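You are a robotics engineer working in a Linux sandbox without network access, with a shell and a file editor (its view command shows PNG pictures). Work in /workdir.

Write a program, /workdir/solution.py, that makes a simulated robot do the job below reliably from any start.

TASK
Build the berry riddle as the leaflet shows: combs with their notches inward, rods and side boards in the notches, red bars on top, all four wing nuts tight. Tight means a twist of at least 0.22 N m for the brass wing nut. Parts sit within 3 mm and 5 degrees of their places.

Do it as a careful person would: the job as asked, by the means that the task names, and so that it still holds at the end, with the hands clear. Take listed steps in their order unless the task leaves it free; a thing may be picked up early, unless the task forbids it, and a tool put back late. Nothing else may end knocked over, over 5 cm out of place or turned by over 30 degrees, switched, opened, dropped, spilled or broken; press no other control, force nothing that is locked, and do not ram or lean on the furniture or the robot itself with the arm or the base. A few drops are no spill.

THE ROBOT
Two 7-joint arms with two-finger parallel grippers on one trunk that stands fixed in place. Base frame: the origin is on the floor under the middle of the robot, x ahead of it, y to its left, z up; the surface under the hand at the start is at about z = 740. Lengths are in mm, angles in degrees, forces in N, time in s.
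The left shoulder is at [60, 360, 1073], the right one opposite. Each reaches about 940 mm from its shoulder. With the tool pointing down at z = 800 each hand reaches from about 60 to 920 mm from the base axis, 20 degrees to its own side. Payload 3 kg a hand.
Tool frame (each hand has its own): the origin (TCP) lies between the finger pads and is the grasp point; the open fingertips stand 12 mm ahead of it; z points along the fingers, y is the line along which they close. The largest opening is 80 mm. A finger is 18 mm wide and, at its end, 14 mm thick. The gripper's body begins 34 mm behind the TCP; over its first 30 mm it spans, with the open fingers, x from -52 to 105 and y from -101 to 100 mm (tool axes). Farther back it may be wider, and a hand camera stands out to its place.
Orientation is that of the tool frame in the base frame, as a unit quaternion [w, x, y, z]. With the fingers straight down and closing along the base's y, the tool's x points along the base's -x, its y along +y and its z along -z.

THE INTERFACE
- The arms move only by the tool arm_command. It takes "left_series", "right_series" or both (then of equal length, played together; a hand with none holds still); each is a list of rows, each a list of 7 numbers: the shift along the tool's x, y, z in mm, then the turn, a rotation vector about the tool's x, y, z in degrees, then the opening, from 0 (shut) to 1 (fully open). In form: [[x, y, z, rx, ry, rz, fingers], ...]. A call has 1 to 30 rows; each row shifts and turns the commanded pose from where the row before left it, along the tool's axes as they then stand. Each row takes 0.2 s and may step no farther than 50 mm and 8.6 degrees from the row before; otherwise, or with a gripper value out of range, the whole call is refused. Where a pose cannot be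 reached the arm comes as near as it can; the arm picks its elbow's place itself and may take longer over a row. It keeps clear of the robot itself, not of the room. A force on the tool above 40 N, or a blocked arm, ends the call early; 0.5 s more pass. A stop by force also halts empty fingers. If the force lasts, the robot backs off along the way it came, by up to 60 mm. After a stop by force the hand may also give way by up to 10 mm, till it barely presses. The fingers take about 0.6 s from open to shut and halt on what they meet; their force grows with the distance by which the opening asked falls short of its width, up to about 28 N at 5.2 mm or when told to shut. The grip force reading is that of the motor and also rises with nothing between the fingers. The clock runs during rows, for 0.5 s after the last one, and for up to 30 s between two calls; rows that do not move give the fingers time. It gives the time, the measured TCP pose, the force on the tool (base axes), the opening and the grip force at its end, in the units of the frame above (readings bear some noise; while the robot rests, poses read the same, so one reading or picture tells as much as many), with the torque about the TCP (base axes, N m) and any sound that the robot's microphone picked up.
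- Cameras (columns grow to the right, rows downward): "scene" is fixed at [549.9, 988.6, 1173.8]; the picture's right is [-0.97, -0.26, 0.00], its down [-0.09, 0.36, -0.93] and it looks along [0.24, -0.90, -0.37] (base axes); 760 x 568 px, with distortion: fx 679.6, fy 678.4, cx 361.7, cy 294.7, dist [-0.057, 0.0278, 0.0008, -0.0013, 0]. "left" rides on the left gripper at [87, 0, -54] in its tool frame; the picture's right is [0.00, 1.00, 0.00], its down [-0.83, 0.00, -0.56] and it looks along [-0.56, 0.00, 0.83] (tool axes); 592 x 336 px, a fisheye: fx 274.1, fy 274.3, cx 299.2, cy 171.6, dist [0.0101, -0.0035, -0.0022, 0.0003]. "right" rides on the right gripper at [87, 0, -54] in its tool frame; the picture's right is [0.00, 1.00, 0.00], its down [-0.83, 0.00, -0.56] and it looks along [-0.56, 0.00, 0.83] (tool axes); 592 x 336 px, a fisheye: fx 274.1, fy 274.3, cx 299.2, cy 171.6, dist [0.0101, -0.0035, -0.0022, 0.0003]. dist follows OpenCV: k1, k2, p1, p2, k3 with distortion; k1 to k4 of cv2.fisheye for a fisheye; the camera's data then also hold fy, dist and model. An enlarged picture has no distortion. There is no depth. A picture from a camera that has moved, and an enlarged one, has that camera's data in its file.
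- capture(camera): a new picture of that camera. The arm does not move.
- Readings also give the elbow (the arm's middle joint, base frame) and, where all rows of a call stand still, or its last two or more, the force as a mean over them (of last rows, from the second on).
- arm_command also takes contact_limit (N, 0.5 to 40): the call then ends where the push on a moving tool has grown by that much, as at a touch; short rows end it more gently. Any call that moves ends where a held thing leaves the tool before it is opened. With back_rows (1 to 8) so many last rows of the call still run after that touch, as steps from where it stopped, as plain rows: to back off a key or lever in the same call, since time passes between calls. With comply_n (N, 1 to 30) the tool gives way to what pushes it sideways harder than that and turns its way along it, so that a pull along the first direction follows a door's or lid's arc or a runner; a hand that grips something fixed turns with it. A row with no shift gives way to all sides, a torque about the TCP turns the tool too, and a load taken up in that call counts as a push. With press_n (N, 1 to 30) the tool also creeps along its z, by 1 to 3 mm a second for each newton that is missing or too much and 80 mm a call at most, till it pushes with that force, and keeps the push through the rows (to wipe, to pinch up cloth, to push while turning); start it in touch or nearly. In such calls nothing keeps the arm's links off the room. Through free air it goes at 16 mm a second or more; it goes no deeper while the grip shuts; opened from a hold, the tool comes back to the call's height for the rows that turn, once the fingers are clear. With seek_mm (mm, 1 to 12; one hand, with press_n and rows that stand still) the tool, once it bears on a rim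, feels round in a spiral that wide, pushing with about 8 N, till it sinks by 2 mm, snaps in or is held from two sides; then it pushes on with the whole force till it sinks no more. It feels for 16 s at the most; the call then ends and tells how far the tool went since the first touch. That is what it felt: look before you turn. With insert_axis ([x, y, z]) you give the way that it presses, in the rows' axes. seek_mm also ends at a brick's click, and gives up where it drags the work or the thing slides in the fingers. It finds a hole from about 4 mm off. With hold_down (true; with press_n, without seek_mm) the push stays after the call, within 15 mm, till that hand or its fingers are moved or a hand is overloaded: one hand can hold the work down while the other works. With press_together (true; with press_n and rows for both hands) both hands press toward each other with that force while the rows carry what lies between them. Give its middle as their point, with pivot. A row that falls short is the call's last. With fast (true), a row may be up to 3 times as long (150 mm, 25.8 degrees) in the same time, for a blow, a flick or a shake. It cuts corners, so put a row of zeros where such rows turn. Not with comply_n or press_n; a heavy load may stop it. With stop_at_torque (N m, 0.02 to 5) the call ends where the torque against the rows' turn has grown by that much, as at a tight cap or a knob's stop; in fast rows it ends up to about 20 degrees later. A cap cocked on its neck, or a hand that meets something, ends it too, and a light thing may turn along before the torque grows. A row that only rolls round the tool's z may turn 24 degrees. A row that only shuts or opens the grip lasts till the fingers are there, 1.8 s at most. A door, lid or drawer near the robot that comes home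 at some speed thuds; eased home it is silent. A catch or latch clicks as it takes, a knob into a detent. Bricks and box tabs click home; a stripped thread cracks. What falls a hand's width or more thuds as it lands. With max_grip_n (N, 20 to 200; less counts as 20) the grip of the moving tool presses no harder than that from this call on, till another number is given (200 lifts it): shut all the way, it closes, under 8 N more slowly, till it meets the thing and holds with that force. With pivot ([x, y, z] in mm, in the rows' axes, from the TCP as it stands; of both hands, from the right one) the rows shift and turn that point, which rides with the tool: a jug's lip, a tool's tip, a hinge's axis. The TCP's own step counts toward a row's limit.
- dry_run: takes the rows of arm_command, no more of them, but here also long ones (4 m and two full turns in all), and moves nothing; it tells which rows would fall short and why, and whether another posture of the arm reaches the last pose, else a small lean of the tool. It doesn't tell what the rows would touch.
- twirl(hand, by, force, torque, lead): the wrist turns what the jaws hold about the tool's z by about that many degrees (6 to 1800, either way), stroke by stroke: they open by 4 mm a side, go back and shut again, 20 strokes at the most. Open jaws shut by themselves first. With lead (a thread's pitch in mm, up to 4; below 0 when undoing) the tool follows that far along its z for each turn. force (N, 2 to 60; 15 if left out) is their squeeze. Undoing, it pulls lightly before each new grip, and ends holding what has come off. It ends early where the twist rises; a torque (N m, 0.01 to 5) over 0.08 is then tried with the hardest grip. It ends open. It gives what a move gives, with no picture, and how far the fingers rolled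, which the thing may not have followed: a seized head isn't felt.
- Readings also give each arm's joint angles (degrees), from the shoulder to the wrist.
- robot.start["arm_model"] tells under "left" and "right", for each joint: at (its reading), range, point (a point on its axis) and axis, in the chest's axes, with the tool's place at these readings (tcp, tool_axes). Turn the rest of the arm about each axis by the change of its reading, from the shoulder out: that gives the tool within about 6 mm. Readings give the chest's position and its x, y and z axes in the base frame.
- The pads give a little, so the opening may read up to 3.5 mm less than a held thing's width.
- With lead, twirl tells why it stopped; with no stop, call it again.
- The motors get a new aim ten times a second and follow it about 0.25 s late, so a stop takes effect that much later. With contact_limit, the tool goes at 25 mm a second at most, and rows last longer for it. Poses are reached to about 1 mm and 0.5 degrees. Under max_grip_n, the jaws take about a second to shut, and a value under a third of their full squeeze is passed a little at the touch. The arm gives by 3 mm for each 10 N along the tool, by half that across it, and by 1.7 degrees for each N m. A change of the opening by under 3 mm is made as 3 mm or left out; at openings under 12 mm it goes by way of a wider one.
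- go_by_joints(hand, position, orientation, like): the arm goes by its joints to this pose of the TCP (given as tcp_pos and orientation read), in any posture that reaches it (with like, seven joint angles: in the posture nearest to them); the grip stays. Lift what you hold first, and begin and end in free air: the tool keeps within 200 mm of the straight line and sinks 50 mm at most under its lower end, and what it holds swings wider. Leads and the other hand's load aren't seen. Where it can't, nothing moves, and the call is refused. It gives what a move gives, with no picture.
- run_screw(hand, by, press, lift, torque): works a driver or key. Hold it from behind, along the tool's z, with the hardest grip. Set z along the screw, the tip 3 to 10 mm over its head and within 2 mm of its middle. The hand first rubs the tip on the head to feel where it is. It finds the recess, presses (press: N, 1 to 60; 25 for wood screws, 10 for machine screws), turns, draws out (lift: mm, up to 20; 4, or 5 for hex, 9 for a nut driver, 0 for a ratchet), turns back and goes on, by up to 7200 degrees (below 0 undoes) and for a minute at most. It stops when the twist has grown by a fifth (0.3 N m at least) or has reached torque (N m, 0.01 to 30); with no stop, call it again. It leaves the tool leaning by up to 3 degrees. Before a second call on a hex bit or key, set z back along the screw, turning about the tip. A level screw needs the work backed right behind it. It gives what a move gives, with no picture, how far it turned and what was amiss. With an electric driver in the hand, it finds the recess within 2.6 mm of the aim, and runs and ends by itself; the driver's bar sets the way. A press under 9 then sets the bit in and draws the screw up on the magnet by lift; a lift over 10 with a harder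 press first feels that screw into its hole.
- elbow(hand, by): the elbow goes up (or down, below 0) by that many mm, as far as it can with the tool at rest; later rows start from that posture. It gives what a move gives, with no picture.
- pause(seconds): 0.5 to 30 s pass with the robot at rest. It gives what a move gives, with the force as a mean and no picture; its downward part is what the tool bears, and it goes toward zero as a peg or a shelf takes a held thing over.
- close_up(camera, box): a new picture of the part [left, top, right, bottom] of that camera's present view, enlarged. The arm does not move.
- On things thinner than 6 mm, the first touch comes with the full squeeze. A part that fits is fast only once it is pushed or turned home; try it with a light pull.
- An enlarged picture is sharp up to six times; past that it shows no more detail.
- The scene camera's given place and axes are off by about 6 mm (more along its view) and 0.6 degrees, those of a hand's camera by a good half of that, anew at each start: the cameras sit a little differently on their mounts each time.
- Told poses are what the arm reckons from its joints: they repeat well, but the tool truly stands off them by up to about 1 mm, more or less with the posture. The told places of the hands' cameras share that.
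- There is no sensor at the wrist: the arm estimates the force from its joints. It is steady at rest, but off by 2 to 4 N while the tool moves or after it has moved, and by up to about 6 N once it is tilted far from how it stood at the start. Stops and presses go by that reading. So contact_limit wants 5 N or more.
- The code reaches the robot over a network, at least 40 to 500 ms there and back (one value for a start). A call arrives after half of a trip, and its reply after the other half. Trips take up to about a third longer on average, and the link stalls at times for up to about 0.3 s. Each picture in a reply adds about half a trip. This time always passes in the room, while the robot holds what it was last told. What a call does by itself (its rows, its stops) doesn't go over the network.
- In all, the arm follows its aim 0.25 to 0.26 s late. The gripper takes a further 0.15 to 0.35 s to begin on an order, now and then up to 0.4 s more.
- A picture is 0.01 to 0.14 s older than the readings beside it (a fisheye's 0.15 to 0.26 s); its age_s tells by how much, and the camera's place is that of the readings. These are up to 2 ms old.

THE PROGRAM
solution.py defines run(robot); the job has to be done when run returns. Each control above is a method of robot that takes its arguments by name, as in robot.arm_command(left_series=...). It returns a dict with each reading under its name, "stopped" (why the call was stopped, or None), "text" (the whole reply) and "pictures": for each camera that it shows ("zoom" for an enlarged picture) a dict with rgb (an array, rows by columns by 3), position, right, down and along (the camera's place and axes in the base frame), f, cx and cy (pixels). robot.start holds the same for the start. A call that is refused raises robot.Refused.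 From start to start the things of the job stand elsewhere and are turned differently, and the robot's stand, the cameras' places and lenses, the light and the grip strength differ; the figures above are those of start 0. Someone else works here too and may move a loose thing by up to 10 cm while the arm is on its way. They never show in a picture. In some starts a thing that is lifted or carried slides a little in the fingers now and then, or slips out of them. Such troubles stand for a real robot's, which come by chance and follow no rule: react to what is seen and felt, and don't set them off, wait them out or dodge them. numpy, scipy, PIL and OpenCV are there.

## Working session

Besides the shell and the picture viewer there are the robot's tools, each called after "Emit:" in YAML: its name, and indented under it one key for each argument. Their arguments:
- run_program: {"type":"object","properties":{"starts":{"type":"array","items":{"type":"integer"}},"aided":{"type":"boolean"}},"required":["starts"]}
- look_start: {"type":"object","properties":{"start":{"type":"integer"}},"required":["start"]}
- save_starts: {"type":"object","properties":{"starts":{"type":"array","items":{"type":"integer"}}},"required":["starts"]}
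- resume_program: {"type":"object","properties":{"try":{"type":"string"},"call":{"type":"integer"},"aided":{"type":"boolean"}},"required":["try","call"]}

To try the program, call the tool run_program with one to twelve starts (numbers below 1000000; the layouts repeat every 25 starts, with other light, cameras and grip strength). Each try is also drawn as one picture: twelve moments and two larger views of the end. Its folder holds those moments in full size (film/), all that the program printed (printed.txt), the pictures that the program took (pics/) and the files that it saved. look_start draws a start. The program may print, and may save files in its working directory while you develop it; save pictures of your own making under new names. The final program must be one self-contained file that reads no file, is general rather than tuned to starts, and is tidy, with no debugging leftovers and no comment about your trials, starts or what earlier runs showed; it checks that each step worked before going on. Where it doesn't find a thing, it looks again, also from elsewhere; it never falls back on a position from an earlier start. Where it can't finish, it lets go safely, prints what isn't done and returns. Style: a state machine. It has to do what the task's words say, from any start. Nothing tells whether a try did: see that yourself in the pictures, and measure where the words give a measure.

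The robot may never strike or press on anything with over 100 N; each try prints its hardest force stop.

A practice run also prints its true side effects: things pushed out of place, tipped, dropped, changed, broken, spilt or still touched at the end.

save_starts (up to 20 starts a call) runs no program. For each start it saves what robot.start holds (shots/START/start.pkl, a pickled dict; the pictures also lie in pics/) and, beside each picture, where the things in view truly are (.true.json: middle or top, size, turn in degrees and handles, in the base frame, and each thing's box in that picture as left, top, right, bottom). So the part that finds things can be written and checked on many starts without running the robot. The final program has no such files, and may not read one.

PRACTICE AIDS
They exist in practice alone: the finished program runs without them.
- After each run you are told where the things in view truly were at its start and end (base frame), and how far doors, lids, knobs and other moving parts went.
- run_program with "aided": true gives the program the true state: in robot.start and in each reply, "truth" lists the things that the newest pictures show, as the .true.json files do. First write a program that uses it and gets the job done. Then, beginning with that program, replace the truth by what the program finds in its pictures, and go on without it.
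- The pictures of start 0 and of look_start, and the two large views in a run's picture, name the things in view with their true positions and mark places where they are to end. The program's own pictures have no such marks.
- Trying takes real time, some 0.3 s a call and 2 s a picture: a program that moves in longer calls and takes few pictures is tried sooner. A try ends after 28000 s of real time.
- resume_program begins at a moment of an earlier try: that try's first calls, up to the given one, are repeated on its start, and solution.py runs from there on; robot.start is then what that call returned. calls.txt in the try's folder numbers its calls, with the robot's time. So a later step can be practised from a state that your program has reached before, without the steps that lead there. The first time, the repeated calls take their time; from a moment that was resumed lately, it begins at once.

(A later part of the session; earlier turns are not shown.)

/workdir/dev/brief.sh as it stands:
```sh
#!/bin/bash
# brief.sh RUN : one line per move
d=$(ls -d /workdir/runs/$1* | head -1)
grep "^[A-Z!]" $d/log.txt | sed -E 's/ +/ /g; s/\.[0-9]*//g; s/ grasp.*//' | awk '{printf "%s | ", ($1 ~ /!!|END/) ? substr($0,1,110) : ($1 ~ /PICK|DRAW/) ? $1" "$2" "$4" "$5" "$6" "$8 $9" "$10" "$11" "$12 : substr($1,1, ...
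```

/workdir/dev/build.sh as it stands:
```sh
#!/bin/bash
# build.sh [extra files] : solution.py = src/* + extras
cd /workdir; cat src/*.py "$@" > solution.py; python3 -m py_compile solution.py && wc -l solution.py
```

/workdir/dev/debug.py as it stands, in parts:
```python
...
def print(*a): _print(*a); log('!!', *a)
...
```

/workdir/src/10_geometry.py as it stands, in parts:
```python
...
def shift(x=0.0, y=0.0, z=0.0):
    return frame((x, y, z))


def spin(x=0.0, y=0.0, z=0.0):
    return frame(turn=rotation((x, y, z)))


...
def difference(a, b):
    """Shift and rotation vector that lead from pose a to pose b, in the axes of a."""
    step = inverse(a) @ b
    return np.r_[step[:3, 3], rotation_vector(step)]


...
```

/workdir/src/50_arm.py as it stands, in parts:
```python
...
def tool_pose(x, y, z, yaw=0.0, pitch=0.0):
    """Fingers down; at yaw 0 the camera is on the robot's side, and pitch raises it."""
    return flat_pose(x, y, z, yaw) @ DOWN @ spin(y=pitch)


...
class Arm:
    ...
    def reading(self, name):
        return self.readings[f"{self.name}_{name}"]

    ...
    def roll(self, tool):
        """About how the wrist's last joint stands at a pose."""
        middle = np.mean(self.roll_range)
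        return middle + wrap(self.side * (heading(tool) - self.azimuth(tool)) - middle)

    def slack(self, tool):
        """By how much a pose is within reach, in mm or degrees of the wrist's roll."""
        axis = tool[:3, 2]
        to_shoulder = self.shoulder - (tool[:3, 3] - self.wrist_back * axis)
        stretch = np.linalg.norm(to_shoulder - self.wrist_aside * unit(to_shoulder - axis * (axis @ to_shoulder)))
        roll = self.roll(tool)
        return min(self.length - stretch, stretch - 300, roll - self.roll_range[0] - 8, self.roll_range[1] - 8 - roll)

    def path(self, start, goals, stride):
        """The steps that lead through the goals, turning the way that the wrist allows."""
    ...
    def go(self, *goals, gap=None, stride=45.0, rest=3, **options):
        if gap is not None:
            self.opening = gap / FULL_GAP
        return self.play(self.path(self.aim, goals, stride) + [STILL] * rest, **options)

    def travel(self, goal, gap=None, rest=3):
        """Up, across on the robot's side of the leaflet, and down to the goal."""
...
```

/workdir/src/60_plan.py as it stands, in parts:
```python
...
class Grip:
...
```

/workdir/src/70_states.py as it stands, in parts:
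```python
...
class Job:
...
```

```bash
cd /workdir && dev/brief.sh 026_start43 | head -14; grep -n "found\|stop" runs/026_start43/log.txt | cut -c1-420 | head -12; python3 -c "import cv2;print(cv2.__version__)"; nproc
```

```text
CALc0 | CALc11 | SURc22 | CHOc31 | 
PICK c31 r105 right board [67420 740 86 0 | PARc42 | CHOc50 | 
PICK c50 r132 left board [62022 740 98 0 | PARc61 | CHOc69 | 
DRAW_BASE c69 r153 right base [8491 740 97 0 | SURc82 | CHOc91 | 
PICK c91 r216 right comb [882 -261 739 173 | APPc102 | AIMc104 | ENTc109 | SEAc111 | CHEc116 | CHOc120 | 
PICK c120 r254 right comb [796 -175 739 -0 | PARc130 | !! PARK: the right hand was stopped: stopped in row 2 (right hand): the force on the tool passed its limit at  | RECc141 | PARc142 | RECc148 | CHEc149 | SURc153 | CHOc162 | 
PICK c162 r318 right comb [796 -175 739 -0 | PARc173 | CHOc181 | 
PICK c181 r343 right comb [699 -256 739 90 | APPc191 | AIMc193 | ENTc196 | SEAc198 | CHEc203 | CHOc207 | 
PICK c207 r373 left rod [769388 758 0 0 | APPc218 | AIMc220 | ENTc223 | SEAc225 | CHEc228 | CHOc232 | 
PICK c232 r397 left rod [770347 758 0 0 | APPc242 | AIMc244 | ENTc247 | SEAc249 | CHEc252 | CHOc256 | 
PICK c256 r422 left rod [802480 746 4 0 | APPc266 | AIMc268 | ENTc271 | SEAc273 | CHEc276 | CHOc280 | 
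PICK c280 r446 left rod [770304 758 0 0 | APPc290 | AIMc292 | ENTc295 | SEAc297 | CHEc300 | CHOc304 | 
PICK c304 r472 left rod [770263 758 0 0 | APPc314 | AIMc316 | ENTc319 | SEAc321 | CHEc323 | CHOc327 | 
PICK c327 r497 left rod [785223 758 0 0 | APPc337 | AIMc339 | ENTc343 | SEAc345 | CHEc347 | CHOc351 | 
2:    found base 854 -0 740 y97 t0
9:    found base 849 3 740 y97 t0
18:    found bar 828 -374 740 y4 t0; bar 844 -311 740 y0 t0; comb 796 -175 740 y-0 t0; comb 883 -262 740 y174 t0; rod 801 479 749 y4 t1; rod 770 348 758 y0 t0; rod 770 184 758 y0 t0; rod 785 224 758 y0 t0; rod 770 304 758 y0 t0; board 674 20 740 y87 t0; rod 770 263 758 y0 t0; rod 770 389 758 y0 t0; board 620 22 740 y99 t0; nut 730 -237 740 y152 t0; nut 621 -406 740 y-7 t0; nut 631 -322 740 y-2 t0; nut 644 -257 740 y1
46:    stop c65 stopped in row 11 (left hand): the force on the tool changed by as much as was asked; the commanded pose now lies on the row's line, as far along as the tool got
64:    found bar 828 -374 740 y4 t0; bar 844 -311 740 y0 t0; comb 796 -175 740 y-1 t0; comb 883 -261 740 y174 t0; rod 801 480 749 y4 t1; rod 771 184 758 y0 t0; rod 771 305 758 y0 t0; rod 771 348 758 y0 t0; board 610 284 740 y90 t0; rod 771 389 758 y0 t0; rod 771 264 758 y0 t0; rod 785 224 758 y0 t0; board 891 -207 740 y0 t0; nut 730 -236 740 y151 t0; nut 621 -405 740 y-7 t0; nut 644 -257 740 y165 t0; nut 631 -322 740
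105:    stop c134 stopped in row 8 (right hand): the force on the tool changed by as much as was asked; the commanded pose now lies on the row's line, as far along as the tool got
108:    stop c138 stopped in row 2 (right hand): the force on the tool changed by as much as was asked; the commanded pose now lies on the row's line, as far along as the tool got
112:    stop c141 stopped in row 2 (right hand): the force on the tool passed its limit at 40 N (the readings are from after the stop); the commanded pose is now the measured one
113:!! PARK: the right hand was stopped: stopped in row 2 (right hand): the force on the tool passed its limit at 40 N (the readings are from after the stop); the commanded pose is now the measured one
126:    found bar 828 -374 740 y4 t0; bar 845 -312 740 y0 t0; comb 796 -175 740 y-1 t0; rod 802 480 746 y4 t0; rod 770 348 758 y0 t0; rod 770 389 758 y0 t0; board 610 284 740 y90 t0; rod 770 184 758 y0 t0; rod 785 224 758 y0 t0; rod 770 264 758 y0 t0; rod 770 305 758 y0 t0; board 891 -207 740 y0 t0; nut 622 -406 740 y-7 t0; nut 801 -252 740 y144 t0; nut 631 -322 740 y-2 t0; nut 644 -257 740 y166 t0
519:    found bar 818 -374 740 y4 t0; bar 845 -311 740 y0 t0; nut 802 -252 740 y145 t0; nut 622 -406 740 y-7 t0; nut 631 -322 740 y-2 t0; nut 644 -257 740 y166 t0
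615:    stop c580 stopped in row 6 (right hand): the torque grew by the amount asked; the commanded pose is now the measured one
4.12.0
2
```

```bash
cd /workdir
cat > dev/exp2.py <<'E'
def run(robot):
    job = Job(robot); L, R = job.arms
    print(robot.start['arm_model']['left']['range'])
    def dry(arm, goal):
        steps = arm.path(arm.aim, [goal], 45)
        rows = [[*map(float, s), 1.0] for s in steps]
        if len(rows) > 30: return 'long'
        t = robot.dry_run(**{arm.name + '_series': rows})['text']
        return t
    for x, y in ((650, 250), (800, 300), (650, -50), (850,0)):
        L.travel(tool_pose(x, y, 900))
        for yaw in (0, -90, -175, 80):
            L.travel(tool_pose(x, y, 900, yaw)); out = []
            for p in (30, 45, 58, -28):
                g = tool_pose(x, y, 765, yaw, p); t = dry(L, g)
                if (x, y, yaw, p) == (650, 250, 0, 30): print(t)
                out.append('%d:%s s%.0f' % (p, 'ok' if 'short' not in t and 'ot ' not in t else t[:110], L.slack(g)))
            print(x, y, yaw, out)
    L.travel(L.home)
    for x in (600,):
      for yawl in (0, 180):
        poses = []
        for arm, yaw in ((L, yawl), (R, 180 - yawl)):
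            tool = shift(x, 0, 960) @ spin(x=-45 * arm.side) @ tool_pose(0, 0, 0, yaw) @ shift(45, 0, -8); poses.append(tool)
            arm.travel(shift(y=120 * arm.side) @ tool @ shift(z=-50), gap=40)
            print(arm.name, arm.go(tool @ shift(z=-50), tool), difference(tool, arm.pose).round(1), arm.reading('joint angles'), round(arm.roll(tool)))
        robot.capture(camera='scene')
        for arm, tool in zip((L, R), poses):
            print(arm.go(tool @ shift(z=-50), shift(y=120 * arm.side) @ tool @ shift(z=-50))); arm.travel(arm.home)
E
dev/build.sh dev/exp2.py
```

```text
1897 solution.py
```

Emit:
run_program:
  starts: [0]
  aided: true

```text
start 0: the program crashed; ended at 55 s after 64 calls; force stops 0; side effects: none; picture: runs/027_start0/film.png
truly, at the start (base frame, mm): riddle base middle [838.0, -4.0, 785.0], turned -72.0 degrees; birch rod middle [825.0, 480.0, 746.0], turned -19.0 degrees; birch rod middle [770.0, 388.0, 758.0], turned 0.0 degrees; birch rod middle [770.0, 347.0, 758.0], turned 0.0 degrees; birch rod middle [770.0, 304.0, 758.0], turned 0.0 degrees; birch rod middle [770.0, 263.0, 758.0], turned 0.0 degrees; birch rod middle [770.0, 222.0, 758.0], turned 0.0 degrees; birch rod middle [770.0, 183.0, 758.0], turned 0.0 degrees; notched comb middle [800.0, -193.0, 750.0], turned -86.0 degrees; side board middle [631.0, 22.0, 759.0], turned -79.0 degrees; clamp bar middle [815.0, -286.0, 753.0], turned -90.0 degrees; notched comb middle [820.0, -241.0, 750.0], turned 90.0 degrees; side board middle [678.0, -30.0, 759.0], turned -90.0 degrees; clamp bar middle [878.0, -379.0, 753.0], turned -55.0 degrees; brass wing nut middle [609.0, -181.0, 750.0], turned -18.0 degrees; brass wing nut middle [659.0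, -246.0, 750.0], turned -3.0 degrees
truly, at the end (base frame, mm): riddle base middle [838.0, -4.0, 785.0], turned -72.0 degrees; birch rod middle [825.0, 480.0, 746.0], turned -19.0 degrees; birch rod middle [770.0, 388.0, 758.0], turned 0.0 degrees; birch rod middle [770.0, 347.0, 758.0], turned 0.0 degrees; birch rod middle [770.0, 304.0, 758.0], turned 0.0 degrees; birch rod middle [770.0, 263.0, 758.0], turned 0.0 degrees; birch rod middle [770.0, 222.0, 758.0], turned 0.0 degrees; birch rod middle [770.0, 183.0, 758.0], turned 0.0 degrees; notched comb middle [800.0, -193.0, 750.0], turned -86.0 degrees; side board middle [631.0, 22.0, 759.0], turned -79.0 degrees; clamp bar middle [815.0, -286.0, 753.0], turned -90.0 degrees; notched comb middle [820.0, -241.0, 750.0], turned 90.0 degrees; side board middle [678.0, -30.0, 759.0], turned -90.0 degrees; clamp bar middle [878.0, -379.0, 753.0], turned -55.0 degrees; brass wing nut middle [609.0, -181.0, 750.0], turned -18.0 degrees; brass wing nut middle [659.0, -246.0, 750.0], turned -3.0 degrees
], [-164.0, 164.0], [-33.0, 179.0], [-209.0, 119.0]]
every row is in reach
650 250 0 ['30:ok s88', '45:ok s30', '58:left hand would fall short: row 8 (row 8: the arm is stretched; short by 9.0 mm and 4.0 degrees; no clear post s-17', '-28:ok s100']
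650 250 -90 ['30:ok s122', '45:ok s122', '58:ok s120', '-28:ok s122']
650 250 -175 ['30:ok s37', '45:ok s37', '58:ok s37', '-28:ok s37']
650 250 80 ['30:ok s20', '45:ok s20', '58:ok s20', '-28:ok s20']
800 300 0 ['30:left hand would fall short: row 3, 4 (row 3: the arm is stretched; short by 23.0 mm and 5.0 degrees; no clear  s-55', '45:left hand would fall short: row 3, 4, 5, 6 (row 3: the arm is stretched; short by 17.0 mm and 6.0 degrees; no  s-113', '58:left hand would fall short: row 3, 4, 5, 6, 7, 8 (row 3: the arm is stretched; short by 11.0 mm and 5.0 degree s-160', '-28:ok s106']
800 300 -90 ['30:ok s39', '45:ok s22', '58:ok s5', '-28:ok s55']
800 300 -175 ['30:ok s31', '45:ok s31', '58:ok s31', '-28:left hand would fall short: row 3, 4 (row 3: the arm is stretched; short by 18.0 mm and 4.0 degrees; no clear  s-46']
800 300 80 ['30:ok s26', '45:ok s20', '58:ok s3', '-28:ok s26']
650 -50 0 ['30:left hand would fall short: row 4 (row 4: the arm is stretched; short by 14.0 mm and 3.0 degrees; no clear pos s-13', '45:left hand would fall short: row 4, 5, 6 (row 4: the arm is stretched; short by 7.0 mm and 2.0 degrees; no clea s-62', '58:left hand would fall short: row 5, 6, 7, 8 (row 5: the arm is stretched; short by 17.0 mm and 7.0 degrees; no  s-103', '-28:ok s76']
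650 -50 -90 ['30:ok s13', '45:left hand would fall short: row 6 (row 6: the arm is stretched; short by 21.0 mm and 7.0 degrees; no clear pos s-25', '58:left hand would fall short: row 6, 7, 8 (row 6: the arm is stretched; short by 15.0 mm and 6.0 degrees; no cle s-58', '-28:ok s120']
650 -50 -175 ['30:ok s61', '45:ok s61', '58:ok s61', '-28:ok s-1']
650 -50 80 ['30:ok s-4', '45:ok s-4', '58:ok s-4', '-28:ok s-4']
Traceback (most recent call last):
  File "solution.py", line 1879, in run
    L.travel(tool_pose(x, y, 900))
    ~~~~~~~~^^^^^^^^^^^^^^^^^^^^^^
  File "solution.py", line 916, in travel
    raise Setback(f"the {self.name} hand did not get where it was sent")
<run_path>.Setback: the left hand did not get where it was sent
```

```bash
cd /workdir && cat > dev/exp2.py <<'E'
def run(robot):
    job = Job(robot); L, R = job.arms
    R.travel(R.home); L.travel(L.home)
    for x, z, off in ((620, 930, 45), (680, 900, 52)):
      for yawl in (0, 180):
        poses = []
        for arm, yaw in ((L, yawl), (R, 180 - yawl)):
            tool = shift(x, 0, z) @ spin(x=-45 * arm.side) @ tool_pose(0, 0, 0, yaw) @ shift(off, 0, -8); poses.append(tool)
            arm.travel(shift(y=120 * arm.side) @ tool @ shift(z=-50), gap=40)
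            print(arm.name, arm.go(tool @ shift(z=-50), tool), difference(tool, arm.pose).round(1), arm.reading('joint angles'), round(arm.roll(tool)), round(arm.slack(tool)), arm.force)
        robot.capture(camera='scene')
        for arm, tool in zip((L, R), poses):
            print(arm.go(tool @ shift(z=-50), shift(y=120 * arm.side) @ tool @ shift(z=-50))); arm.travel(arm.home)
E
dev/build.sh dev/exp2.py
```

```text
1881 solution.py
```

Emit:
run_program:
  starts: [0]
  aided: true

```text
start 0: the program ran to its end; ended at 131 s after 46 calls; force stops 0; side effects: none; picture: runs/028_start0/film.png
truly, at the start (base frame, mm): riddle base middle [838.0, -4.0, 785.0], turned -72.0 degrees; birch rod middle [825.0, 480.0, 746.0], turned -19.0 degrees; birch rod middle [770.0, 388.0, 758.0], turned 0.0 degrees; birch rod middle [770.0, 347.0, 758.0], turned 0.0 degrees; birch rod middle [770.0, 304.0, 758.0], turned 0.0 degrees; birch rod middle [770.0, 263.0, 758.0], turned 0.0 degrees; birch rod middle [770.0, 222.0, 758.0], turned 0.0 degrees; birch rod middle [770.0, 183.0, 758.0], turned 0.0 degrees; notched comb middle [800.0, -193.0, 750.0], turned -86.0 degrees; side board middle [631.0, 22.0, 759.0], turned -79.0 degrees; clamp bar middle [815.0, -286.0, 753.0], turned -90.0 degrees; notched comb middle [820.0, -241.0, 750.0], turned 90.0 degrees; side board middle [678.0, -30.0, 759.0], turned -90.0 degrees; clamp bar middle [878.0, -379.0, 753.0], turned -55.0 degrees; brass wing nut middle [609.0, -181.0, 750.0], turned -18.0 degrees; brass wing nut middle [659.0, -246.0, 750.0], turned -3.0 degrees
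truly, at the end (base frame, mm): riddle base middle [838.0, -4.0, 785.0], turned -72.0 degrees; birch rod middle [825.0, 480.0, 746.0], turned -19.0 degrees; birch rod middle [770.0, 388.0, 758.0], turned 0.0 degrees; birch rod middle [770.0, 347.0, 758.0], turned 0.0 degrees; birch rod middle [770.0, 304.0, 758.0], turned 0.0 degrees; birch rod middle [770.0, 263.0, 758.0], turned 0.0 degrees; birch rod middle [770.0, 222.0, 758.0], turned 0.0 degrees; birch rod middle [770.0, 183.0, 758.0], turned 0.0 degrees; notched comb middle [800.0, -193.0, 750.0], turned -86.0 degrees; side board middle [631.0, 22.0, 759.0], turned -79.0 degrees; clamp bar middle [815.0, -286.0, 753.0], turned -90.0 degrees; notched comb middle [820.0, -241.0, 750.0], turned 90.0 degrees; side board middle [678.0, -30.0, 759.0], turned -90.0 degrees; clamp bar middle [878.0, -379.0, 753.0], turned -55.0 degrees; brass wing nut middle [609.0, -181.0, 750.0], turned -18.0 degrees; brass wing nut middle [659.0, -246.0, 750.0], turned -3.0 degrees
left None [ 0.  -0.2 -0.4 -0.1 -0.  -0.1] [27.0, 19.1, 1.6, 119.5, 70.4, 40.6, -27.6] 35 76 [-1.3  1.6  0. ]
right None [-1.  -0.1  0.   0.  -0.1  0. ] [23.5, 30.6, 0.4, 101.7, 62.7, 46.5, -201.3] -150 51 [1.  1.4 0.4]
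None
None
left None [ 0.1 -0.8  0.  -0.   0.3 -0.1] [24.2, 30.7, -0.4, 101.8, 63.3, 46.4, -201.6] -150 51 [-0.5  0.5  0.8]
right None [ 0.  -0.1  0.  -0.   0.3 -0. ] [11.4, 20.0, 18.4, 120.0, 65.2, 36.7, -25.6] 35 76 [0.7 0.3 1.9]
None
None
left None [ 0.2 -0.1 -0.1 -0.1  0.2 -0.2] [9.5, 30.0, 18.5, 109.7, 59.6, 36.8, -23.8] 32 79 [-0.5  2.5  0.5]
right None [-0.1 -0.4 -0.1 -0.2  0.  -0. ] [5.1, 45.5, 21.4, 86.1, 42.0, 42.6, -191.3] -152 49 [2.9 1.4 1.7]
None
None
left None [ 0.2 -0.2 -0.3 -0.   0.2 -0.2] [4.8, 45.6, 21.7, 86.1, 42.1, 42.5, -191.4] -152 49 [-1.1  3.2  1.1]
right None [ 0.1  0.4  0.2 -0.  -0.1 -0. ] [12.0, 29.7, 15.8, 109.7, 61.7, 37.5, -25.0] 32 79 [ 1.3 -0.8  1.9]
None
None
```

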